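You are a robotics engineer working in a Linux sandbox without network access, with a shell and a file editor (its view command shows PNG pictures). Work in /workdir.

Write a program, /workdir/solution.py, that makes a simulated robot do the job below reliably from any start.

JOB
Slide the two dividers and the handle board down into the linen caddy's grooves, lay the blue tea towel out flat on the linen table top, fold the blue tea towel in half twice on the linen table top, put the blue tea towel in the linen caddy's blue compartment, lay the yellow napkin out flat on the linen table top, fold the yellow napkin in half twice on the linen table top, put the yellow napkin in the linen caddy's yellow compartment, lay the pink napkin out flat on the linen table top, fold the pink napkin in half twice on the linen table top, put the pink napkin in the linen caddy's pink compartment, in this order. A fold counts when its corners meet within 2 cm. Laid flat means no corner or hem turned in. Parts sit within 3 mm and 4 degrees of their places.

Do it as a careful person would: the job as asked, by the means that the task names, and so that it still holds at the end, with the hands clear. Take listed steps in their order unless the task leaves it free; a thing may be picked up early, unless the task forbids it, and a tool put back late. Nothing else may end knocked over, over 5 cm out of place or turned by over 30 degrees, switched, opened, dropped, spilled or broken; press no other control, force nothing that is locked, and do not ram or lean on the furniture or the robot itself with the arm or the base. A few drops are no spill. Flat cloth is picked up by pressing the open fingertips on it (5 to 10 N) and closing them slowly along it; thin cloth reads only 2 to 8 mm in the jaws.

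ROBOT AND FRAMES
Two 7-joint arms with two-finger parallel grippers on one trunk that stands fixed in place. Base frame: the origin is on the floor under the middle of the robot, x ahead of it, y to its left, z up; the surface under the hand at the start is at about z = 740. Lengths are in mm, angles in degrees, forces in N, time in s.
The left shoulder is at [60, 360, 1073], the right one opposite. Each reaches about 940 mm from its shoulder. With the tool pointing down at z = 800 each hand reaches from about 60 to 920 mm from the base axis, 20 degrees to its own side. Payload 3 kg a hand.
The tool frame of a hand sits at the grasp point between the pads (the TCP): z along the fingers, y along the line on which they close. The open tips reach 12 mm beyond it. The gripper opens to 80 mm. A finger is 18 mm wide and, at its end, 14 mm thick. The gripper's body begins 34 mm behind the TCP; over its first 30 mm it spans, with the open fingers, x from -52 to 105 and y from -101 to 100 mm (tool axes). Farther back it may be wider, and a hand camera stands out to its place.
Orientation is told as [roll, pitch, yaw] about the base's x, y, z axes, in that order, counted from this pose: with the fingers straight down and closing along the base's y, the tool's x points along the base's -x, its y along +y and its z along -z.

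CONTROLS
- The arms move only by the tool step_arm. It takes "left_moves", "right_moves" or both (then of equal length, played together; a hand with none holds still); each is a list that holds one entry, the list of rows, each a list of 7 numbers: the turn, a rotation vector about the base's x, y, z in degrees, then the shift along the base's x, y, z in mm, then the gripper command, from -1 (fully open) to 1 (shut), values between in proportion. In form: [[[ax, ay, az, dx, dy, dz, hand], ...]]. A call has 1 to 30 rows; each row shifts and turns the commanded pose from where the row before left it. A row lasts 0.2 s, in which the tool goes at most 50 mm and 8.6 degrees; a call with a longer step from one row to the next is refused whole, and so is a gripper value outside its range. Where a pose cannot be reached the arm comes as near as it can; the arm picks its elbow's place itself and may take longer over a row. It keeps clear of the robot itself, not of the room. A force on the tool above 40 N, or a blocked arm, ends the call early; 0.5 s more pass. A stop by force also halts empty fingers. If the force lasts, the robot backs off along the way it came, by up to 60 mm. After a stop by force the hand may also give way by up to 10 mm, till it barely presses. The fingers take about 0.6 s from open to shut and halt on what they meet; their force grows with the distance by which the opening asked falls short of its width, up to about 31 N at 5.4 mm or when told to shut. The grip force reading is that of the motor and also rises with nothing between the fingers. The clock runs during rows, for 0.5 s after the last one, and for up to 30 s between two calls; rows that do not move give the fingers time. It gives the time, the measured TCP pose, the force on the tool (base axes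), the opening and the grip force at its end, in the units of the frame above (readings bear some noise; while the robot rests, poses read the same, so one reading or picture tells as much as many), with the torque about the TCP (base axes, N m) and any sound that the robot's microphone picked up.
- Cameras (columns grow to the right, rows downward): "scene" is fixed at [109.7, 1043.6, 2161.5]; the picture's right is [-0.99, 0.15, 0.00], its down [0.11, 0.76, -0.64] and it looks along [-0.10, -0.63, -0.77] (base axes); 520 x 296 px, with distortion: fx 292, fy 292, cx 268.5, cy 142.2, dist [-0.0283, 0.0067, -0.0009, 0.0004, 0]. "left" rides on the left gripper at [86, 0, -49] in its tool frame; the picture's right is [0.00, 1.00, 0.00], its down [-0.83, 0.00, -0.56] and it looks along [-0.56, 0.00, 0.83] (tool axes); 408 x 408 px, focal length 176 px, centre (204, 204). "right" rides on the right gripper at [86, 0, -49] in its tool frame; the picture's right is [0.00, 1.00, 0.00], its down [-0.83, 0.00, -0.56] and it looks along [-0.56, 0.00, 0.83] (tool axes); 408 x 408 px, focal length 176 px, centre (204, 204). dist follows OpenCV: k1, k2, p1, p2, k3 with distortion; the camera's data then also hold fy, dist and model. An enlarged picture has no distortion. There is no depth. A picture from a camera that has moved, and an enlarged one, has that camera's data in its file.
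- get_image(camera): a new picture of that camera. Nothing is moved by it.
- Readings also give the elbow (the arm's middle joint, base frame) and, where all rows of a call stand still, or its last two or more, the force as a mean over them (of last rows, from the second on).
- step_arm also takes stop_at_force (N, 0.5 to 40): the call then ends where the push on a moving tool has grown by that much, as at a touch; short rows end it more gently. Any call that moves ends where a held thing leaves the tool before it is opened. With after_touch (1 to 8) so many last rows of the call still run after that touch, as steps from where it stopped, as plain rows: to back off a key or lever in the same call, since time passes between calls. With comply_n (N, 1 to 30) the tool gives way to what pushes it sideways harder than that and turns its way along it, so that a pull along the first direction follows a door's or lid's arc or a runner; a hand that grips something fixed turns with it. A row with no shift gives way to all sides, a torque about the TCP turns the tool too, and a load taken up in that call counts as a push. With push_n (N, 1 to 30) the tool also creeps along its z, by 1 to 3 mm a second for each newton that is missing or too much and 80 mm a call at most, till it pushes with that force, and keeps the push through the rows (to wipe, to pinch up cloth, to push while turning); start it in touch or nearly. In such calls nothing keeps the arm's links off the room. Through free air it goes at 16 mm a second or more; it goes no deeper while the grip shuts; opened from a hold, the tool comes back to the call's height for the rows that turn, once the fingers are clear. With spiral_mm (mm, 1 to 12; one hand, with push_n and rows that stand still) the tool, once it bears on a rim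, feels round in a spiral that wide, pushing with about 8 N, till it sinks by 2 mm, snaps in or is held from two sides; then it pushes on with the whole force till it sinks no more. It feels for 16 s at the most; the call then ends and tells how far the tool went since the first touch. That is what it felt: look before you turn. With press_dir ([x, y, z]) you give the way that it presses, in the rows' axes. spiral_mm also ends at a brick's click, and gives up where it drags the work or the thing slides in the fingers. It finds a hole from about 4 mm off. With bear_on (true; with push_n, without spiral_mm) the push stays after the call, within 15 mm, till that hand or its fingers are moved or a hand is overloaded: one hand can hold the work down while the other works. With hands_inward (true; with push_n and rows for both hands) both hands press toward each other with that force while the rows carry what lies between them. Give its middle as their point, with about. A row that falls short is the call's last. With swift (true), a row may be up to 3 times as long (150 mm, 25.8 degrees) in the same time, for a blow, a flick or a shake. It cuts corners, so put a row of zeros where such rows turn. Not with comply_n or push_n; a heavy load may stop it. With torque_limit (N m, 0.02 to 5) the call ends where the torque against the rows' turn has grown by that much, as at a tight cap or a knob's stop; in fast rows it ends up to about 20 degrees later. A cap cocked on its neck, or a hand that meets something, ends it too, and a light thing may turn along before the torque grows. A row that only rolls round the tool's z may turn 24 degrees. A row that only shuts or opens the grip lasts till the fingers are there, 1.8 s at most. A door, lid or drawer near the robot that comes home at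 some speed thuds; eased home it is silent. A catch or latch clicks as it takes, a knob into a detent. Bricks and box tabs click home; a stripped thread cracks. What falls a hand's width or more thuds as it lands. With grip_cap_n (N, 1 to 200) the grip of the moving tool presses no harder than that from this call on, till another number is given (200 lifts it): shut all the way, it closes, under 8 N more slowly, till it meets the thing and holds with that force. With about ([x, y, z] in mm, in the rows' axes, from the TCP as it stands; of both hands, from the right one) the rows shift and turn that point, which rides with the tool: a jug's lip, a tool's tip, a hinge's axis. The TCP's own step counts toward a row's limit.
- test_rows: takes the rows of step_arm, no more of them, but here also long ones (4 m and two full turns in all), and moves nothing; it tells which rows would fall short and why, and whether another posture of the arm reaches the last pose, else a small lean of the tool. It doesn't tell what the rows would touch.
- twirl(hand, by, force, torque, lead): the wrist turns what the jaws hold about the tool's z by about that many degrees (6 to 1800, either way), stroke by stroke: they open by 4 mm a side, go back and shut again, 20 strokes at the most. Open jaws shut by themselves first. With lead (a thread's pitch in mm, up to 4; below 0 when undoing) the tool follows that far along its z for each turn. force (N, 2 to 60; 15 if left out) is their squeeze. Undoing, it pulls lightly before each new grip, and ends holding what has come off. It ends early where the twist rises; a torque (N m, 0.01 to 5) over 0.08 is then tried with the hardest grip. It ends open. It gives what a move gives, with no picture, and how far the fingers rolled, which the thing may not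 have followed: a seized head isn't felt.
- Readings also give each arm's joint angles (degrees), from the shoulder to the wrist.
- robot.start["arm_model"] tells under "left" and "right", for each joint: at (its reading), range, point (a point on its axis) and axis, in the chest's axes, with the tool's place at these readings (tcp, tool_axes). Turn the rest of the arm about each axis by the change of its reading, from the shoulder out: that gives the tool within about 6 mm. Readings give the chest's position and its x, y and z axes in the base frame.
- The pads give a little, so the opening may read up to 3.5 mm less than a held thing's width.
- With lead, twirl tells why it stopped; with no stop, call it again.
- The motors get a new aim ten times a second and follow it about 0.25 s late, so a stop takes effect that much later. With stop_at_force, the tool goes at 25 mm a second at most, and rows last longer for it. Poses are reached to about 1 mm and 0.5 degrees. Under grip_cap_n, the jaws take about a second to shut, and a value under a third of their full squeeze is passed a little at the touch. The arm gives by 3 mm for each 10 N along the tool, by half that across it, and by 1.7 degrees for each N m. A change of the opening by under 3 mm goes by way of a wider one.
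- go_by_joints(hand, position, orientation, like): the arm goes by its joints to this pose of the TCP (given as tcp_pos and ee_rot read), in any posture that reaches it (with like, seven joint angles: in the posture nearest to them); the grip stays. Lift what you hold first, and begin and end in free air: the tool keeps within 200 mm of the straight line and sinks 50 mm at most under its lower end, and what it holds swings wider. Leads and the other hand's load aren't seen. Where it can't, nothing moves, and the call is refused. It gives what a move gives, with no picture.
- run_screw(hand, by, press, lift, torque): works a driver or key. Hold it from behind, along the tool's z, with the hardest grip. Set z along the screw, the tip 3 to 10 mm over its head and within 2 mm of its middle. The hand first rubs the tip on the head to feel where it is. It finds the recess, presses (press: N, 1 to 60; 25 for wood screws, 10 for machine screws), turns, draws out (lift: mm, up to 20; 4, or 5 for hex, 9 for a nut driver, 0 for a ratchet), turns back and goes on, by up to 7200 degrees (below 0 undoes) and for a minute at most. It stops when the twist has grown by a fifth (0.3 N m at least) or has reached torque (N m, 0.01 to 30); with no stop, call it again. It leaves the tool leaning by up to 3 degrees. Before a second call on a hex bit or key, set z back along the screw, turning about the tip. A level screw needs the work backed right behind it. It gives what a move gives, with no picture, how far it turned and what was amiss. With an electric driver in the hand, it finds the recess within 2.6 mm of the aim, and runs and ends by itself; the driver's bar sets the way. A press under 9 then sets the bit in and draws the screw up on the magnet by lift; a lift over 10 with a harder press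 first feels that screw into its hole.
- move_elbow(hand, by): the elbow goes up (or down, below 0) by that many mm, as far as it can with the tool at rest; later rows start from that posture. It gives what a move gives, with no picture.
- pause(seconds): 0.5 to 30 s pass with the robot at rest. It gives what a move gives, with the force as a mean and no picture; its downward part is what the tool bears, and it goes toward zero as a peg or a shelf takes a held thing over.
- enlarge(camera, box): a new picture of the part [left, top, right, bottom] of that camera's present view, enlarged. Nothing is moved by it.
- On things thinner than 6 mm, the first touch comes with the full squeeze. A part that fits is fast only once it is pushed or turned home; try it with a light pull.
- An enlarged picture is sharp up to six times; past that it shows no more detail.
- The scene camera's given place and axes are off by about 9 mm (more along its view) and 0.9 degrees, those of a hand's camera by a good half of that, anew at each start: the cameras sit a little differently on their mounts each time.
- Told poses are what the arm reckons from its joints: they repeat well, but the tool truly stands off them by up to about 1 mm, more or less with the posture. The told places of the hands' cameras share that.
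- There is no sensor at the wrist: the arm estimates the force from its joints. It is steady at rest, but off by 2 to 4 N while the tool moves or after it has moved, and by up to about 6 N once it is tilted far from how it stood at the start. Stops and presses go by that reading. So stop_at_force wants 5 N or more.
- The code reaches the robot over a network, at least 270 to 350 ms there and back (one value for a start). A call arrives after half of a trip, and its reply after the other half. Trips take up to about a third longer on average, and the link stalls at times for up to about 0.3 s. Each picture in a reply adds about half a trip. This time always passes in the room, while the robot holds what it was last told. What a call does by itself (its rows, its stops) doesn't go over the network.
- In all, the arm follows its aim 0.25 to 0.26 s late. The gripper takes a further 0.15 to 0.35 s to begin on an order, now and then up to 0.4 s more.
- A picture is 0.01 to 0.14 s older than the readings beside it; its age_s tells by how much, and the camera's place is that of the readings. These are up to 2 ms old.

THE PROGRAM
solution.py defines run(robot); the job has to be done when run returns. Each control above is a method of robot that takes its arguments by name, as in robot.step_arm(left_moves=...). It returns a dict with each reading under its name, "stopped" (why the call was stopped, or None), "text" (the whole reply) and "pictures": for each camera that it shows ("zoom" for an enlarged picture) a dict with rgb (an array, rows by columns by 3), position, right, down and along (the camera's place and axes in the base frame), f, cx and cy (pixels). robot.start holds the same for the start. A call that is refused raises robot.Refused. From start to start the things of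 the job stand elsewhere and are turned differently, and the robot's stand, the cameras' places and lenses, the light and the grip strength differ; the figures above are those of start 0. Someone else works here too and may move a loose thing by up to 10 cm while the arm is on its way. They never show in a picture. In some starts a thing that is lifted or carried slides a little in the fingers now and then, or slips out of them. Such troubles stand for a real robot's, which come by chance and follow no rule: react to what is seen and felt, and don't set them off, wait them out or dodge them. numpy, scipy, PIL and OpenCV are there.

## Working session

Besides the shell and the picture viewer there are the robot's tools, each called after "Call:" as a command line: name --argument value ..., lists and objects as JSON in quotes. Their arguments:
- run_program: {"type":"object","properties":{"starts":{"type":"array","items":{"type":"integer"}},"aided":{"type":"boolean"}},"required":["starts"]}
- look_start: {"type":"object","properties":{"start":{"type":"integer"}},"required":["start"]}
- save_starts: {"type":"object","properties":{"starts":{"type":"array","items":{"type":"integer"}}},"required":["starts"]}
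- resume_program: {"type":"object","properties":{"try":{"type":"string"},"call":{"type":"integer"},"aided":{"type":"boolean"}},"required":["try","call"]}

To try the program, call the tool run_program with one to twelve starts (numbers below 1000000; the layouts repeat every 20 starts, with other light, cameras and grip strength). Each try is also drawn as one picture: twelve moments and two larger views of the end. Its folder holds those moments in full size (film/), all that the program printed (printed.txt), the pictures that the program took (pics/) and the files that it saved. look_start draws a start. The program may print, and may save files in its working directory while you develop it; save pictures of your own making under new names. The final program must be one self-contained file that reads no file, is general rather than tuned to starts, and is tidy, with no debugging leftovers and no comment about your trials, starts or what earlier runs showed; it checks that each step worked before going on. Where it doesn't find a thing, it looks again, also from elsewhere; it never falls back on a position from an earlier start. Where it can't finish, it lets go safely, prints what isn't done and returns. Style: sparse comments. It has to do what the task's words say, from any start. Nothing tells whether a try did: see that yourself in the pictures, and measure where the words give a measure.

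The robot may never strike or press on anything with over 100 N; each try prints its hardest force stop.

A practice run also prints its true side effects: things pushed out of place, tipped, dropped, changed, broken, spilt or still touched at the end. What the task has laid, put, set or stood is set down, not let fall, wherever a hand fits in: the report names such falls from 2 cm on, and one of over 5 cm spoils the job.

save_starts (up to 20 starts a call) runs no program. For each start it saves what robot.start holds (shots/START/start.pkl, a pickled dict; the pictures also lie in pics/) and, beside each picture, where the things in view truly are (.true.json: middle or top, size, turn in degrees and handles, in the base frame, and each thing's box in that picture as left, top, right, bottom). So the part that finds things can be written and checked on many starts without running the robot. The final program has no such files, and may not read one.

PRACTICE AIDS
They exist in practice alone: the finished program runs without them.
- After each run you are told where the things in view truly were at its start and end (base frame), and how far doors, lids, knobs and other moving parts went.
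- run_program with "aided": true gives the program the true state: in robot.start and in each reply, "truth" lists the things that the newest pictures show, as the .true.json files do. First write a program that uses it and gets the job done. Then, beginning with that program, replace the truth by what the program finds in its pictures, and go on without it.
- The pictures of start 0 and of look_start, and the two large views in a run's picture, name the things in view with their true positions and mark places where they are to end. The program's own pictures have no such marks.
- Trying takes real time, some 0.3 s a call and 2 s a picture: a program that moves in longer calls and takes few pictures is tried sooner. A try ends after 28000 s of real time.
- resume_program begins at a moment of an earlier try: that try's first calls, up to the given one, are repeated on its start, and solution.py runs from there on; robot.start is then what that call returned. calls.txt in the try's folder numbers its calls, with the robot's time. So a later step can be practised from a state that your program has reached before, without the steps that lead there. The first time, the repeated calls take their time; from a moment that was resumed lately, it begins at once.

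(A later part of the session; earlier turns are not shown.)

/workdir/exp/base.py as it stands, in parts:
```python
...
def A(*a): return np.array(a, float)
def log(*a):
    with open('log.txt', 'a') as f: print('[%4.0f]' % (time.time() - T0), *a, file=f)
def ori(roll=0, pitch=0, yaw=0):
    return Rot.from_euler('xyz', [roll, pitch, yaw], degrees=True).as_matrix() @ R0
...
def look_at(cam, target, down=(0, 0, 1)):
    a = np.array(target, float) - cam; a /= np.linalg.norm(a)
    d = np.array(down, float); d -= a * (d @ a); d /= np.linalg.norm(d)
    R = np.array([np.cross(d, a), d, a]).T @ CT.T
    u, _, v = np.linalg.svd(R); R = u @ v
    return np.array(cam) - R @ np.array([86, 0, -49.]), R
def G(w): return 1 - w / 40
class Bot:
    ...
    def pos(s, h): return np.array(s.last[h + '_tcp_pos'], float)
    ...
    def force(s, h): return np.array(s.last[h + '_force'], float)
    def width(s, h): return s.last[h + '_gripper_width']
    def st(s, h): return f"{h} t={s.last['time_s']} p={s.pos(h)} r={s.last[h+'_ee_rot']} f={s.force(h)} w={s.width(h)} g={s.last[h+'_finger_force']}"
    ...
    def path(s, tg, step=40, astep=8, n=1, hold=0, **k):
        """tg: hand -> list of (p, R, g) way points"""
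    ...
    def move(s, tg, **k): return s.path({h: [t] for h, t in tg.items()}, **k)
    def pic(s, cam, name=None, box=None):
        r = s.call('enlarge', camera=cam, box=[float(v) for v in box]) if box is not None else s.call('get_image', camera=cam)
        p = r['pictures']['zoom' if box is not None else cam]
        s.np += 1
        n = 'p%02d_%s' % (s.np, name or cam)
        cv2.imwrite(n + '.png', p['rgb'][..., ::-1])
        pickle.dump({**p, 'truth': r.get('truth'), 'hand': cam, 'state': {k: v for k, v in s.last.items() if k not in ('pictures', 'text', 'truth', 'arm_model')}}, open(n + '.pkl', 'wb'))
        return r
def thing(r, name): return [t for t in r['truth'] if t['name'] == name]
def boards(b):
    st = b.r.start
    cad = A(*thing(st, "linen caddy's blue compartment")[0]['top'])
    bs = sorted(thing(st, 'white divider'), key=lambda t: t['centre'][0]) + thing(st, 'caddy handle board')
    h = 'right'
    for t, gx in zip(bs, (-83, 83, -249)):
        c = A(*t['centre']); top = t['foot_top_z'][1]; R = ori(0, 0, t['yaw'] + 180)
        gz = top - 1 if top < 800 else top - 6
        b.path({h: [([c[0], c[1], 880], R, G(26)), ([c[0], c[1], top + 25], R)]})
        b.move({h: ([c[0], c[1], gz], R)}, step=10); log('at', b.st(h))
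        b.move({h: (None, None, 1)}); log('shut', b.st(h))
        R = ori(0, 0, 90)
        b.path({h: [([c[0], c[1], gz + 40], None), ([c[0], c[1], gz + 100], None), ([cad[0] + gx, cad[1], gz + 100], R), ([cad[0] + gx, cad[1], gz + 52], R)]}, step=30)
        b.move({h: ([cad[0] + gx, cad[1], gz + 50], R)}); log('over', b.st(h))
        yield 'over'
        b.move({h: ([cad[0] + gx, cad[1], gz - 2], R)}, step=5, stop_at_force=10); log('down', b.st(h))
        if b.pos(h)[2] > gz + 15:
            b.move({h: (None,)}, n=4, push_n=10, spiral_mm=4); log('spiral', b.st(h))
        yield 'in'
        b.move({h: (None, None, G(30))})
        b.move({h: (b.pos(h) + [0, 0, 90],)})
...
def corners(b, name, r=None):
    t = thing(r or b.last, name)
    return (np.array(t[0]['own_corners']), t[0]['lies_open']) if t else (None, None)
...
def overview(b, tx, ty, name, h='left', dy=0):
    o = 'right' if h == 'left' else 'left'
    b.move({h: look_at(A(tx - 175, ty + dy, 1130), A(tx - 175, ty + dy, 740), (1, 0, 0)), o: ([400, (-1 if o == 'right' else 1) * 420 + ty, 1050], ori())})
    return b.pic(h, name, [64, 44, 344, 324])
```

View /workdir/view/a.png

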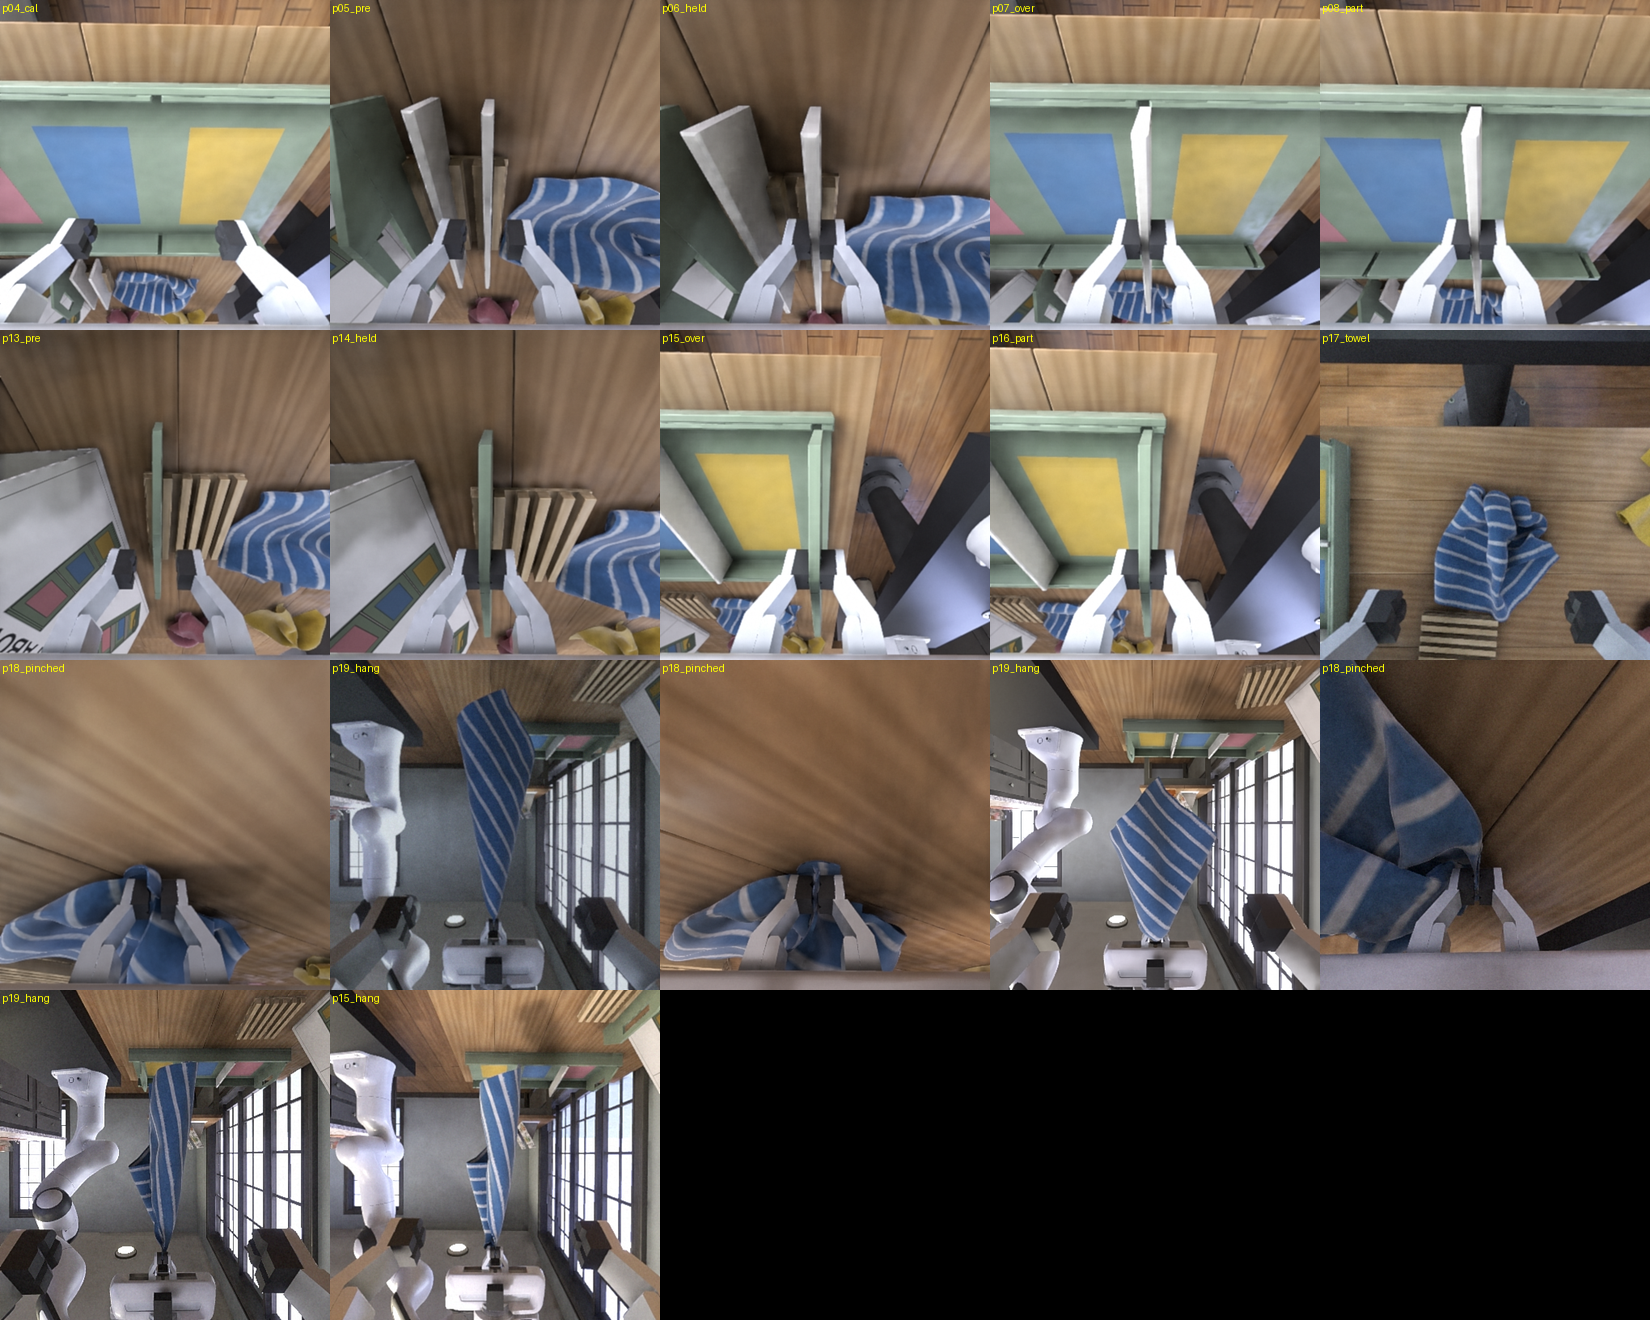

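```bash
cd /workdir
python3 - <<'E'
import json
L={}
for s in range(20):
    for c in ['scene','left','right']:
        for t in json.load(open(f'/workdir/shots/{s}/pics/000_{c}.true.json'))['things']:
            if t['name']=='caddy handle board': L[s]=t['centre'][:2]
open('/workdir/exp/base.py','a').write('LAY = '+repr([L[s] for s in range(20)])+'''
def layout(robot):
    c = thing(robot.start, 'caddy handle board')[0]['centre'][:2]
    return int(np.argmin(np.linalg.norm(np.array(LAY) - c, axis=1)))
NAMES = ['blue tea towel', 'yellow napkin', 'pink napkin']
def unit(v): return v / np.linalg.norm(v)
def ang(d): return float(np.degrees(np.arctan2(d[1], d[0])))
def yaw_for(h, a, mod=180):
    pref = 60 if h == 'right' else -60
    return pref + (a - pref + mod / 2) % mod - mod / 2
def pinch2(b, tg, opening=30, press=6, mode=0):
    b.path({h: [([*xy[:2], 830], R, G(opening)), ([*xy[:2], 759], R)] for h, (xy, R) in tg.items()}, step=35)
    b.move({h: (None,) for h in tg}, n=4, push_n=press)
    for h in tg: log('pressed', b.st(h))
    if mode == 0: b.move({h: (None, None, 1) for h in tg}, push_n=press)
    if mode == 1: b.move({h: (None, None, 1) for h in tg}, push_n=press, grip_cap_n=25)
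    if mode == 2: b.move({h: (None, None, 1) for h in tg})
    for h in tg: log('closed', mode, b.st(h))
''')
E
cat > exp/e5.py <<'E'
def run(robot):
    b = Bot(robot); st = robot.start; k = layout(robot)
    cad = A(*thing(st, "linen caddy's blue compartment")[0]['top']); tx, ty = cad[0] + 48, cad[1] + 384
    which = k % 3; var = (k // 3) % 3; mode = (k + k // 3) % 3; name = NAMES[which]
    log('layout', k, name, 'var', var, 'mode', mode)
    if which:
        c = A(*thing(st, NAMES[0])[0]['centre'])
        b.path({'right': [([c[0], c[1], 850], ori(), -1), ([c[0], c[1], 760],)]}); b.move({'right': (None, None, 1)})
        b.path({'right': [([c[0], c[1], 1050],), ([cad[0], cad[1], 1050],), ([cad[0], cad[1], 830],)]}, step=48)
        b.move({'right': (None, None, -1)}); b.move({'right': ([cad[0] - 100, cad[1], 1050],)})
    t = thing(st, name)[0]; C = np.array(t['own_corners'])
    i = (3, 3, 0)[which]; c = C[i]; d = unit((A(*t['centre']) - c)[:2])
    h = 'left'
    pinch2(b, {h: (c[:2] + d * 20, ori(0, 0, yaw_for(h, ang(d) + 90 * (var != 2))))}, mode=mode)
    b.pic(h, 'pinched')
    diag = (466, 400, 360)[which]; X = tx - 180
    Rl = ori(0, 0, 0 if var != 2 else -90)
    if var != 2: Rl = ori(0, 0, -180 if b.last['left_ee_rot'][2] < -90 else 0)
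    y0 = ty - 180
    b.path({h: [(b.pos(h) + [0, 0, 120],), ([X, ty + 100, 790 + diag], Rl), ([X, y0, 790 + diag],)]}, step=35); log('up', b.st(h))
    b.move({'right': look_at(A(X, y0 - 330, 1080), A(X, y0, 1000))})
    r = b.pic('right', 'hang'); C, o = corners(b, name, r)
    log('dist', np.linalg.norm(C - C[i], axis=1), C[i] - b.pos(h))
    b.path({h: [([X, y0, 730 + diag],), ([X, y0 + diag * .8, 860],), ([X, y0 + diag + 30, 820],)]}, step=30)
    b.move({'right': look_at(A(X, ty - 60, 1150), A(X, ty - 30, 740), (1, 0, 0))})
    r = b.pic('right', 'kite', [84, 74, 324, 314]); C, o = corners(b, name, r)
    log('kite', C.tolist(), o, 'dist', np.linalg.norm(C - C[i], axis=1))
    j = min([(i + 1) % 4, (i + 3) % 4], key=lambda j: C[j][0] if which else -np.linalg.norm(C[j] - C[i]))
    d = unit(unit((C[(j + 1) % 4] - C[j])[:2]) + unit((C[j - 1] - C[j])[:2]))
    pinch2(b, {'right': (C[j][:2] + d * 20, ori(0, 0, yaw_for('right', ang(d) + 90)))}, mode=mode)
    b.pic('right', 'pinched')
    w = 190 if which else 300
    b.move({'right': (b.pos('right') + [0, 0, 60],)})
    b.move({'left': ([X, ty - 20 + w / 2, 1120], ori(0, 0, -90)), 'right': ([X, ty - 20 - w / 2, 1120], ori(0, 0, 90))}, step=30)
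    for n in range(14):
        r = b.move({'left': (b.pos('left') + [0, 5, 0],), 'right': (b.pos('right') - [0, 5, 0],)}, hold=2)
        C, o = corners(b, name)
        log('gap %.0f' % (b.pos('left') - b.pos('right'))[1], b.force('left'), b.force('right'), b.width('left'), b.width('right'), None if C is None else (C[i] - b.pos('left'), C[j] - b.pos('right')))
        if r['stopped'] or b.force('right')[1] - b.force('left')[1] > 10: break
    p = st['pictures']['scene']; q = A(X, ty - 20, 1000) - p['position']; u = p['cx'] + p['f'] * (q @ p['right']) / (q @ p['along']); v = p['cy'] + p['f'] * (q @ p['down']) / (q @ p['along'])
    r = b.pic('scene', 'taut', [max(0, u - 70), max(0, v - 45), min(520, u + 70), v + 45]); log(corners(b, name, r))
    b.move({'left': (b.pos('left') - [0, 4, 0],), 'right': (b.pos('right') + [0, 4, 0],)})
    yl, yr = b.pos('left')[1], b.pos('right')[1]; e = tx - 345; D = 280
    way = [(e - 40, 1120), (e - 40, 940), (e + 100, 830), (e + D - 10, 775), (e + D + 5, 760)]
    b.path({'left': [([x, yl, z],) for x, z in way], 'right': [([x, yr, z],) for x, z in way]}, step=30)
    b.move({'left': (None, None, G(40)), 'right': (None, None, G(40))})
    b.move({h: (b.pos(h) + [0, 0, 100], None, -1) for h in ('left', 'right')})
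    r = overview(b, tx, ty, 'flat'); C, o = corners(b, name, r)
    log('flat', C.tolist(), o, 'sides', np.linalg.norm(C - np.roll(C, 1, 0), axis=1))
E
cat exp/base.py exp/e5.py > solution.py
```

```text
(no output)
```

Call:
run_program --starts '[20,21,22,23,24,25,26,27,28]' --aided true

```text
start 20: the program ran to its end; ended at 71 s after 37 calls; force stops 0; side effects: none; picture: runs/007_start20/film.png
truly, at the start (base frame, mm): caddy handle board middle [809.0, -18.0, 780.0], turned -91.0 degrees; white divider middle [733.0, -16.0, 765.0], turned -91.0 degrees; white divider middle [771.0, -17.0, 765.0], turned -91.0 degrees; blue tea towel middle [599.0, 7.0, 757.0], its own corners [[565.0, 61.0, 741.0], [482.0, -31.0, 741.0], [678.0, -35.0, 741.0], [622.0, 133.0, 741.0]], 40% lying open; linen table top top [724.0, -11.0, 740.0], turned -90.0 degrees; linen caddy's blue compartment top [676.0, -395.0, 748.0], turned -90.0 degrees; yellow napkin middle [493.0, 292.0, 757.0], its own corners [[410.0, 374.0, 744.0], [403.0, 261.0, 741.0], [506.0, 206.0, 741.0], [608.0, 329.0, 744.0]], 34% lying open; linen caddy's yellow compartment top [510.0, -395.0, 748.0], turned -90.0 degrees; pink napkin middle [717.0, 392.0, 756.0], its own corners [[726.0, 502.0, 741.0], [744.0, 440.0, 741.0], [769.0, 370.0, 751.0], [646.0, 418.0, 741.0]], 29% lying open; linen caddy's pink compartment top [842.0, -395.0, 748.0], turned -90.0 degrees; linen caddy middle [676.0, -395.0, 779.0], turned -90.0 degrees; slotted holder middle [771.0, -17.0, 748.0], turned -91.0 degrees
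truly, at the end (base frame, mm): caddy handle board middle [809.0, -18.0, 780.0], turned -91.0 degrees; white divider middle [733.0, -16.0, 765.0], turned -91.0 degrees; white divider middle [771.0, -17.0, 765.0], turned -91.0 degrees; blue tea towel middle [599.0, 9.0, 756.0], its own corners [[565.0, 61.0, 741.0], [482.0, -31.0, 741.0], [678.0, -35.0, 741.0], [631.0, 141.0, 741.0]], 41% lying open; linen table top top [724.0, -11.0, 740.0], turned -90.0 degrees; linen caddy's blue compartment top [676.0, -395.0, 748.0], turned -90.0 degrees; yellow napkin middle [493.0, 292.0, 757.0], its own corners [[410.0, 374.0, 744.0], [403.0, 261.0, 741.0], [506.0, 206.0, 741.0], [608.0, 329.0, 744.0]], 34% lying open; linen caddy's yellow compartment top [510.0, -395.0, 748.0], turned -90.0 degrees; pink napkin middle [717.0, 392.0, 756.0], its own corners [[726.0, 502.0, 741.0], [744.0, 440.0, 741.0], [769.0, 370.0, 751.0], [646.0, 418.0, 741.0]], 29% lying open; linen caddy's pink compartment top [842.0, -395.0, 748.0], turned -90.0 degrees; slotted holder middle [771.0, -17.0, 748.0], turned -91.0 degrees; linen caddy middle [676.0, -395.0, 779.0], turned -90.0 degrees; caddy leaflet middle [970.0, 59.0, 873.0], turned -90.0 degrees

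start 21: the program ran to its end; ended at 91 s after 42 calls; force stops 0; side effects: none; picture: runs/007_start21/film.png
truly, at the start (base frame, mm): caddy handle board middle [721.0, -40.0, 780.0], turned -78.0 degrees; white divider middle [646.0, -56.0, 765.0], turned -78.0 degrees; white divider middle [684.0, -48.0, 765.0], turned -78.0 degrees; blue tea towel middle [499.0, 57.0, 756.0], its own corners [[465.0, 111.0, 741.0], [382.0, 19.0, 741.0], [577.0, 15.0, 741.0], [522.0, 183.0, 741.0]], 40% lying open; linen table top top [624.0, 39.0, 740.0], turned -90.0 degrees; linen caddy's blue compartment top [576.0, -345.0, 748.0], turned -90.0 degrees; yellow napkin middle [414.0, 425.0, 755.0], its own corners [[342.0, 514.0, 741.0], [320.0, 363.0, 741.0], [446.0, 358.0, 744.0], [522.0, 471.0, 743.0]], 36% lying open; linen caddy's yellow compartment top [410.0, -345.0, 748.0], turned -90.0 degrees; pink napkin middle [687.0, 335.0, 755.0], its own corners [[675.0, 449.0, 741.0], [702.0, 384.0, 741.0], [739.0, 240.0, 741.0], [637.0, 362.0, 741.0]], 31% lying open; linen caddy's pink compartment top [742.0, -345.0, 748.0], turned -90.0 degrees; slotted holder middle [684.0, -48.0, 748.0], turned -78.0 degrees; linen caddy middle [576.0, -345.0, 779.0], turned -90.0 degrees; caddy leaflet middle [868.0, 100.0, 873.0], turned -90.0 degrees
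truly, at the end (base frame, mm): caddy handle board middle [721.0, -40.0, 780.0], turned -78.0 degrees; white divider middle [646.0, -56.0, 765.0], turned -78.0 degrees; white divider middle [684.0, -48.0, 765.0], turned -78.0 degrees; blue tea towel middle [575.0, -348.0, 785.0], its own corners [[522.0, -317.0, 749.0], [527.0, -340.0, 749.0], [581.0, -337.0, 751.0], [631.0, -369.0, 749.0]], 14% lying open; linen table top top [624.0, 39.0, 740.0], turned -90.0 degrees; yellow napkin middle [444.0, 167.0, 747.0], its own corners [[338.0, 181.0, 741.0], [297.0, 112.0, 743.0], [459.0, 203.0, 741.0], [519.0, 226.0, 742.0]], 48% lying open; linen caddy's yellow compartment top [410.0, -345.0, 748.0], turned -90.0 degrees; pink napkin middle [687.0, 335.0, 755.0], its own corners [[675.0, 449.0, 741.0], [702.0, 384.0, 741.0], [739.0, 240.0, 741.0], [637.0, 362.0, 741.0]], 31% lying open; linen caddy's pink compartment top [742.0, -345.0, 748.0], turned -90.0 degrees; linen caddy middle [576.0, -345.0, 779.0], turned -90.0 degrees; slotted holder middle [684.0, -48.0, 748.0], turned -78.0 degrees; caddy leaflet middle [868.0, 100.0, 873.0], turned -90.0 degrees

start 22: the program ran to its end; ended at 89 s after 43 calls; force stops 0; side effects: none; picture: runs/007_start22/film.png
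truly, at the start (base frame, mm): caddy handle board middle [761.0, -163.0, 780.0], turned -87.0 degrees; white divider middle [685.0, -168.0, 765.0], turned -87.0 degrees; white divider middle [723.0, -165.0, 765.0], turned -87.0 degrees; blue tea towel middle [549.0, -43.0, 756.0], its own corners [[515.0, 11.0, 741.0], [432.0, -81.0, 741.0], [628.0, -85.0, 741.0], [572.0, 83.0, 741.0]], 40% lying open; linen table top top [674.0, -61.0, 740.0], turned -90.0 degrees; linen caddy's blue compartment top [626.0, -445.0, 748.0], turned -90.0 degrees; yellow napkin middle [473.0, 366.0, 758.0], its own corners [[395.0, 448.0, 756.0], [368.0, 342.0, 741.0], [467.0, 281.0, 742.0], [596.0, 398.0, 744.0]], 34% lying open; linen caddy's yellow compartment top [460.0, -445.0, 748.0], turned -90.0 degrees; pink napkin middle [706.0, 338.0, 756.0], its own corners [[730.0, 447.0, 741.0], [712.0, 367.0, 742.0], [751.0, 246.0, 742.0], [647.0, 366.0, 741.0]], 29% lying open; linen caddy's pink compartment top [792.0, -445.0, 748.0], turned -90.0 degrees; linen caddy middle [626.0, -445.0, 779.0], turned -90.0 degrees; slotted holder middle [723.0, -165.0, 748.0], turned -87.0 degrees; caddy leaflet middle [927.0, -23.0, 873.0], turned -90.0 degrees
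truly, at the end (base frame, mm): caddy handle board middle [761.0, -163.0, 780.0], turned -87.0 degrees; white divider middle [685.0, -169.0, 765.0], turned -86.0 degrees; white divider middle [723.0, -166.0, 765.0], turned -87.0 degrees; blue tea towel middle [620.0, -451.0, 778.0], its own corners [[620.0, -407.0, 749.0], [564.0, -494.0, 749.0], [610.0, -474.0, 749.0], [660.0, -466.0, 751.0]], 18% lying open; linen table top top [674.0, -61.0, 740.0], turned -90.0 degrees; yellow napkin middle [473.0, 366.0, 758.0], its own corners [[395.0, 448.0, 756.0], [368.0, 342.0, 741.0], [467.0, 281.0, 742.0], [596.0, 398.0, 744.0]], 34% lying open; linen caddy's yellow compartment top [460.0, -445.0, 748.0], turned -90.0 degrees; pink napkin middle [707.0, 345.0, 754.0], its own corners [[740.0, 457.0, 741.0], [714.0, 375.0, 741.0], [755.0, 252.0, 741.0], [644.0, 372.0, 741.0]], 30% lying open; linen caddy's pink compartment top [792.0, -445.0, 748.0], turned -90.0 degrees; slotted holder middle [723.0, -166.0, 748.0], turned -87.0 degrees; linen caddy middle [626.0, -445.0, 779.0], turned -90.0 degrees; caddy leaflet middle [927.0, -23.0, 873.0], turned -90.0 degrees

start 23: the program ran to its end; ended at 77 s after 37 calls; force stops 0; side effects: none; picture: runs/007_start23/film.png
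truly, at the start (base frame, mm): caddy handle board middle [770.0, -61.0, 780.0], turned -94.0 degrees; white divider middle [694.0, -56.0, 765.0], turned -94.0 degrees; white divider middle [732.0, -58.0, 765.0], turned -94.0 degrees; blue tea towel middle [550.0, 7.0, 756.0], its own corners [[515.0, 61.0, 741.0], [432.0, -31.0, 741.0], [628.0, -35.0, 741.0], [572.0, 133.0, 741.0]], 41% lying open; linen table top top [674.0, -11.0, 740.0], turned -90.0 degrees; linen caddy's blue compartment top [626.0, -395.0, 748.0], turned -90.0 degrees; yellow napkin middle [450.0, 342.0, 759.0], its own corners [[358.0, 393.0, 742.0], [382.0, 285.0, 741.0], [484.0, 239.0, 741.0], [574.0, 393.0, 742.0]], 36% lying open; linen caddy's yellow compartment top [460.0, -395.0, 748.0], turned -90.0 degrees; pink napkin middle [726.0, 360.0, 756.0], its own corners [[712.0, 459.0, 741.0], [735.0, 400.0, 741.0], [736.0, 332.0, 780.0], [658.0, 409.0, 741.0]], 30% lying open; linen caddy's pink compartment top [792.0, -395.0, 748.0], turned -90.0 degrees; slotted holder middle [732.0, -58.0, 748.0], turned -94.0 degrees; linen caddy middle [626.0, -395.0, 779.0], turned -90.0 degrees; caddy leaflet middle [918.0, 50.0, 873.0], turned -90.0 degrees
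truly, at the end (base frame, mm): caddy handle board middle [770.0, -61.0, 780.0], turned -94.0 degrees; white divider middle [694.0, -56.0, 765.0], turned -94.0 degrees; white divider middle [732.0, -58.0, 765.0], turned -94.0 degrees; blue tea towel middle [549.0, 9.0, 754.0], its own corners [[514.0, 61.0, 741.0], [432.0, -31.0, 741.0], [622.0, -29.0, 741.0], [581.0, 144.0, 741.0]], 42% lying open; linen table top top [674.0, -11.0, 740.0], turned -90.0 degrees; linen caddy's blue compartment top [626.0, -395.0, 748.0], turned -90.0 degrees; yellow napkin middle [450.0, 342.0, 759.0], its own corners [[358.0, 393.0, 742.0], [382.0, 285.0, 741.0], [484.0, 239.0, 741.0], [574.0, 393.0, 742.0]], 36% lying open; linen caddy's yellow compartment top [460.0, -395.0, 748.0], turned -90.0 degrees; pink napkin middle [726.0, 360.0, 756.0], its own corners [[712.0, 459.0, 741.0], [735.0, 400.0, 741.0], [736.0, 332.0, 780.0], [658.0, 409.0, 741.0]], 30% lying open; linen caddy's pink compartment top [792.0, -395.0, 748.0], turned -90.0 degrees; slotted holder middle [732.0, -58.0, 748.0], turned -94.0 degrees; linen caddy middle [626.0, -395.0, 779.0], turned -90.0 degrees; caddy leaflet middle [918.0, 50.0, 873.0], turned -90.0 degrees

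start 24: the program ran to its end; ended at 80 s after 42 calls; force stops 1, the hardest at 46 N; side effects: none; picture: runs/007_start24/film.png
truly, at the start (base frame, mm): caddy handle board middle [771.0, -183.0, 780.0], turned -86.0 degrees; white divider middle [695.0, -188.0, 765.0], turned -86.0 degrees; white divider middle [733.0, -186.0, 765.0], turned -86.0 degrees; blue tea towel middle [550.0, -93.0, 756.0], its own corners [[515.0, -39.0, 741.0], [432.0, -131.0, 741.0], [628.0, -135.0, 741.0], [572.0, 33.0, 741.0]], 41% lying open; linen table top top [674.0, -111.0, 740.0], turned -90.0 degrees; linen caddy's blue compartment top [626.0, -495.0, 748.0], turned -90.0 degrees; yellow napkin middle [477.0, 221.0, 757.0], its own corners [[418.0, 308.0, 741.0], [379.0, 180.0, 741.0], [504.0, 148.0, 741.0], [598.0, 246.0, 741.0]], 31% lying open; linen caddy's yellow compartment top [460.0, -495.0, 748.0], turned -90.0 degrees; pink napkin middle [741.0, 259.0, 757.0], its own corners [[762.0, 385.0, 769.0], [744.0, 314.0, 741.0], [786.0, 149.0, 741.0], [654.0, 245.0, 741.0]], 32% lying open; linen caddy's pink compartment top [792.0, -495.0, 748.0], turned -90.0 degrees; slotted holder middle [733.0, -186.0, 748.0], turned -86.0 degrees; linen caddy middle [626.0, -495.0, 779.0], turned -90.0 degrees
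truly, at the end (base frame, mm): caddy handle board middle [771.0, -183.0, 780.0], turned -86.0 degrees; white divider middle [695.0, -188.0, 765.0], turned -86.0 degrees; white divider middle [733.0, -186.0, 765.0], turned -86.0 degrees; blue tea towel middle [657.0, -501.0, 784.0], its own corners [[625.0, -487.0, 751.0], [604.0, -495.0, 749.0], [659.0, -504.0, 749.0], [713.0, -514.0, 750.0]], 15% lying open; linen table top top [674.0, -111.0, 740.0], turned -90.0 degrees; yellow napkin middle [501.0, -166.0, 754.0], its own corners [[389.0, -173.0, 752.0], [430.0, -159.0, 741.0], [456.0, -214.0, 758.0], [591.0, -160.0, 761.0]], 27% lying open; linen caddy's yellow compartment top [496.0, -489.0, 748.0], turned -91.0 degrees; pink napkin middle [741.0, 259.0, 757.0], its own corners [[762.0, 385.0, 769.0], [744.0, 314.0, 741.0], [786.0, 149.0, 741.0], [654.0, 245.0, 741.0]], 32% lying open; linen caddy's pink compartment top [828.0, -497.0, 748.0], turned -91.0 degrees; slotted holder middle [733.0, -186.0, 748.0], turned -86.0 degrees; linen caddy middle [662.0, -493.0, 779.0], turned -91.0 degrees; caddy leaflet middle [919.0, -52.0, 873.0], turned -91.0 degrees

start 25: the program ran to its end; ended at 93 s after 42 calls; force stops 0; side effects: none; picture: runs/007_start25/film.png
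truly, at the start (base frame, mm): caddy handle board middle [824.0, -4.0, 780.0], turned -82.0 degrees; white divider middle [749.0, -14.0, 765.0], turned -82.0 degrees; white divider middle [786.0, -9.0, 765.0], turned -82.0 degrees; blue tea towel middle [600.0, 107.0, 756.0], its own corners [[565.0, 161.0, 741.0], [482.0, 69.0, 741.0], [678.0, 65.0, 741.0], [622.0, 233.0, 741.0]], 41% lying open; linen table top top [724.0, 89.0, 740.0], turned -90.0 degrees; linen caddy's blue compartment top [676.0, -295.0, 748.0], turned -90.0 degrees; yellow napkin middle [511.0, 472.0, 757.0], its own corners [[441.0, 556.0, 744.0], [425.0, 431.0, 741.0], [553.0, 402.0, 741.0], [628.0, 495.0, 741.0]], 29% lying open; linen caddy's yellow compartment top [510.0, -295.0, 748.0], turned -90.0 degrees; pink napkin middle [764.0, 453.0, 756.0], its own corners [[762.0, 580.0, 741.0], [782.0, 491.0, 741.0], [805.0, 321.0, 741.0], [705.0, 458.0, 744.0]], 39% lying open; linen caddy's pink compartment top [842.0, -295.0, 748.0], turned -90.0 degrees
truly, at the end (base frame, mm): caddy handle board middle [824.0, -4.0, 780.0], turned -82.0 degrees; white divider middle [749.0, -14.0, 765.0], turned -82.0 degrees; white divider middle [786.0, -9.0, 765.0], turned -82.0 degrees; blue tea towel middle [651.0, -323.0, 773.0], its own corners [[642.0, -280.0, 749.0], [626.0, -326.0, 749.0], [694.0, -278.0, 755.0], [750.0, -305.0, 754.0]], 21% lying open; linen table top top [724.0, 89.0, 740.0], turned -90.0 degrees; linen caddy's blue compartment top [676.0, -295.0, 748.0], turned -90.0 degrees; yellow napkin middle [511.0, 472.0, 757.0], its own corners [[441.0, 556.0, 744.0], [425.0, 431.0, 741.0], [553.0, 402.0, 741.0], [628.0, 495.0, 741.0]], 29% lying open; linen caddy's yellow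 compartment top [510.0, -295.0, 748.0], turned -90.0 degrees; pink napkin middle [764.0, 454.0, 755.0], its own corners [[766.0, 584.0, 741.0], [781.0, 491.0, 741.0], [805.0, 321.0, 741.0], [705.0, 458.0, 744.0]], 39% lying open; linen caddy's pink compartment top [842.0, -295.0, 748.0], turned -90.0 degrees; slotted holder middle [786.0, -9.0, 748.0], turned -82.0 degrees; linen caddy middle [676.0, -295.0, 779.0], turned -90.0 degrees; caddy leaflet middle [970.0, 135.0, 873.0], turned -91.0 degrees

start 26: the program ran to its end; ended at 74 s after 38 calls; force stops 2, the hardest at 40 N; side effects: none; picture: runs/007_start26/film.png
truly, at the start (base frame, mm): caddy handle board middle [770.0, -195.0, 780.0], turned -98.0 degrees; white divider middle [695.0, -184.0, 765.0], turned -98.0 degrees; white divider middle [732.0, -190.0, 765.0], turned -98.0 degrees; blue tea towel middle [550.0, -93.0, 756.0], its own corners [[515.0, -39.0, 741.0], [432.0, -131.0, 741.0], [628.0, -135.0, 741.0], [572.0, 33.0, 741.0]], 41% lying open; linen table top top [674.0, -111.0, 740.0], turned -90.0 degrees; linen caddy's blue compartment top [626.0, -495.0, 748.0], turned -90.0 degrees; yellow napkin middle [457.0, 201.0, 758.0], its own corners [[362.0, 270.0, 763.0], [369.0, 144.0, 741.0], [490.0, 135.0, 744.0], [544.0, 285.0, 742.0]], 34% lying open; linen caddy's yellow compartment top [460.0, -495.0, 748.0], turned -90.0 degrees; pink napkin middle [725.0, 251.0, 757.0], its own corners [[764.0, 358.0, 743.0], [742.0, 293.0, 741.0], [707.0, 106.0, 741.0], [652.0, 273.0, 741.0]], 33% lying open; linen caddy's pink compartment top [792.0, -495.0, 748.0], turned -90.0 degrees; linen caddy middle [626.0, -495.0, 779.0], turned -90.0 degrees; slotted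 holder middle [732.0, -190.0, 748.0], turned -98.0 degrees
truly, at the end (base frame, mm): caddy handle board middle [770.0, -195.0, 780.0], turned -98.0 degrees; white divider middle [695.0, -184.0, 765.0], turned -98.0 degrees; white divider middle [732.0, -190.0, 765.0], turned -98.0 degrees; blue tea towel middle [550.0, -92.0, 755.0], its own corners [[515.0, -39.0, 741.0], [432.0, -131.0, 741.0], [629.0, -135.0, 741.0], [566.0, 38.0, 741.0]], 41% lying open; linen table top top [674.0, -111.0, 740.0], turned -90.0 degrees; linen caddy's blue compartment top [626.0, -495.0, 748.0], turned -90.0 degrees; yellow napkin middle [457.0, 201.0, 758.0], its own corners [[362.0, 270.0, 763.0], [369.0, 144.0, 741.0], [490.0, 135.0, 744.0], [544.0, 285.0, 742.0]], 34% lying open; linen caddy's yellow compartment top [460.0, -495.0, 748.0], turned -90.0 degrees; pink napkin middle [725.0, 251.0, 757.0], its own corners [[764.0, 358.0, 743.0], [742.0, 293.0, 741.0], [707.0, 106.0, 741.0], [652.0, 273.0, 741.0]], 33% lying open; linen caddy's pink compartment top [792.0, -495.0, 748.0], turned -90.0 degrees; slotted holder middle [732.0, -190.0, 748.0], turned -98.0 degrees; linen caddy middle [626.0, -495.0, 779.0], turned -90.0 degrees; caddy leaflet middle [922.0, -66.0, 873.0], turned -91.0 degrees

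start 27: the program ran to its end; ended at 89 s after 42 calls; force stops 0; side effects: none; picture: runs/007_start27/film.png
truly, at the start (base frame, mm): caddy handle board middle [811.0, -50.0, 780.0], turned -85.0 degrees; white divider middle [736.0, -57.0, 765.0], turned -85.0 degrees; white divider middle [773.0, -53.0, 765.0], turned -85.0 degrees; blue tea towel middle [599.0, 57.0, 756.0], its own corners [[565.0, 111.0, 741.0], [482.0, 19.0, 741.0], [678.0, 15.0, 741.0], [622.0, 183.0, 741.0]], 40% lying open; linen table top top [724.0, 39.0, 740.0], turned -90.0 degrees; linen caddy's blue compartment top [676.0, -345.0, 748.0], turned -90.0 degrees; yellow napkin middle [516.0, 427.0, 759.0], its own corners [[450.0, 518.0, 753.0], [411.0, 409.0, 741.0], [511.0, 349.0, 741.0], [641.0, 468.0, 750.0]], 36% lying open; linen caddy's yellow compartment top [510.0, -345.0, 748.0], turned -90.0 degrees; pink napkin middle [745.0, 423.0, 757.0], its own corners [[734.0, 524.0, 741.0], [755.0, 470.0, 741.0], [785.0, 394.0, 751.0], [671.0, 443.0, 741.0]], 30% lying open; linen caddy's pink compartment top [842.0, -345.0, 748.0], turned -90.0 degrees; linen caddy middle [676.0, -345.0, 779.0], turned -90.0 degrees; slotted holder middle [773.0, -53.0, 748.0], turned -85.0 degrees
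truly, at the end (base frame, mm): caddy handle board middle [811.0, -50.0, 780.0], turned -85.0 degrees; white divider middle [736.0, -57.0, 765.0], turned -85.0 degrees; white divider middle [773.0, -53.0, 765.0], turned -85.0 degrees; blue tea towel middle [678.0, -356.0, 784.0], its own corners [[618.0, -337.0, 749.0], [669.0, -371.0, 751.0], [674.0, -381.0, 749.0], [731.0, -362.0, 751.0]], 16% lying open; linen table top top [724.0, 39.0, 740.0], turned -90.0 degrees; yellow napkin middle [517.0, 423.0, 755.0], its own corners [[437.0, 499.0, 744.0], [410.0, 408.0, 741.0], [511.0, 348.0, 741.0], [642.0, 480.0, 743.0]], 40% lying open; linen caddy's yellow compartment top [510.0, -345.0, 748.0], turned -90.0 degrees; pink napkin middle [745.0, 423.0, 757.0], its own corners [[734.0, 524.0, 741.0], [755.0, 470.0, 741.0], [785.0, 394.0, 751.0], [671.0, 443.0, 741.0]], 30% lying open; slotted holder middle [773.0, -53.0, 748.0], turned -85.0 degrees; linen caddy middle [676.0, -345.0, 779.0], turned -90.0 degrees; caddy leaflet middle [971.0, 91.0, 873.0], turned -89.0 degrees

start 28: the program ran to its end; ended at 91 s after 33 calls; force stops 0; side effects: none; picture: runs/007_start28/film.png
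truly, at the start (base frame, mm): caddy handle board middle [787.0, -100.0, 780.0], turned -89.0 degrees; white divider middle [711.0, -101.0, 765.0], turned -89.0 degrees; white divider middle [749.0, -100.0, 765.0], turned -89.0 degrees; blue tea towel middle [550.0, 7.0, 756.0], its own corners [[515.0, 61.0, 741.0], [432.0, -31.0, 741.0], [628.0, -35.0, 741.0], [572.0, 133.0, 741.0]], 41% lying open; linen table top top [674.0, -11.0, 740.0], turned -90.0 degrees; linen caddy's blue compartment top [626.0, -395.0, 748.0], turned -90.0 degrees; yellow napkin middle [453.0, 332.0, 758.0], its own corners [[382.0, 415.0, 743.0], [359.0, 297.0, 741.0], [455.0, 259.0, 744.0], [570.0, 369.0, 745.0]], 34% lying open; linen caddy's yellow compartment top [460.0, -395.0, 748.0], turned -90.0 degrees; pink napkin middle [717.0, 392.0, 757.0], its own corners [[744.0, 501.0, 749.0], [724.0, 430.0, 741.0], [716.0, 244.0, 741.0], [649.0, 431.0, 741.0]], 36% lying open; linen caddy's pink compartment top [792.0, -395.0, 748.0], turned -90.0 degrees
truly, at the end (base frame, mm): caddy handle board middle [787.0, -100.0, 780.0], turned -89.0 degrees; white divider middle [711.0, -101.0, 765.0], turned -89.0 degrees; white divider middle [749.0, -100.0, 765.0], turned -89.0 degrees; blue tea towel middle [621.0, -403.0, 783.0], its own corners [[569.0, -427.0, 751.0], [556.0, -412.0, 749.0], [598.0, -419.0, 749.0], [670.0, -391.0, 749.0]], 15% lying open; linen table top top [674.0, -11.0, 740.0], turned -90.0 degrees; linen caddy's blue compartment top [626.0, -395.0, 748.0], turned -90.0 degrees; yellow napkin middle [453.0, 332.0, 758.0], its own corners [[382.0, 415.0, 743.0], [359.0, 297.0, 741.0], [455.0, 259.0, 744.0], [570.0, 369.0, 745.0]], 34% lying open; linen caddy's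 yellow compartment top [460.0, -395.0, 748.0], turned -90.0 degrees; pink napkin middle [542.0, -34.0, 742.0], its own corners [[646.0, 90.0, 741.0], [425.0, 90.0, 741.0], [415.0, -161.0, 743.0], [646.0, -137.0, 763.0]], 91% lying open; linen caddy's pink compartment top [792.0, -395.0, 748.0], turned -90.0 degrees; slotted holder middle [749.0, -100.0, 748.0], turned -89.0 degrees; linen caddy middle [626.0, -395.0, 779.0], turned -90.0 degrees; caddy leaflet middle [923.0, 51.0, 873.0], turned -90.0 degrees
```

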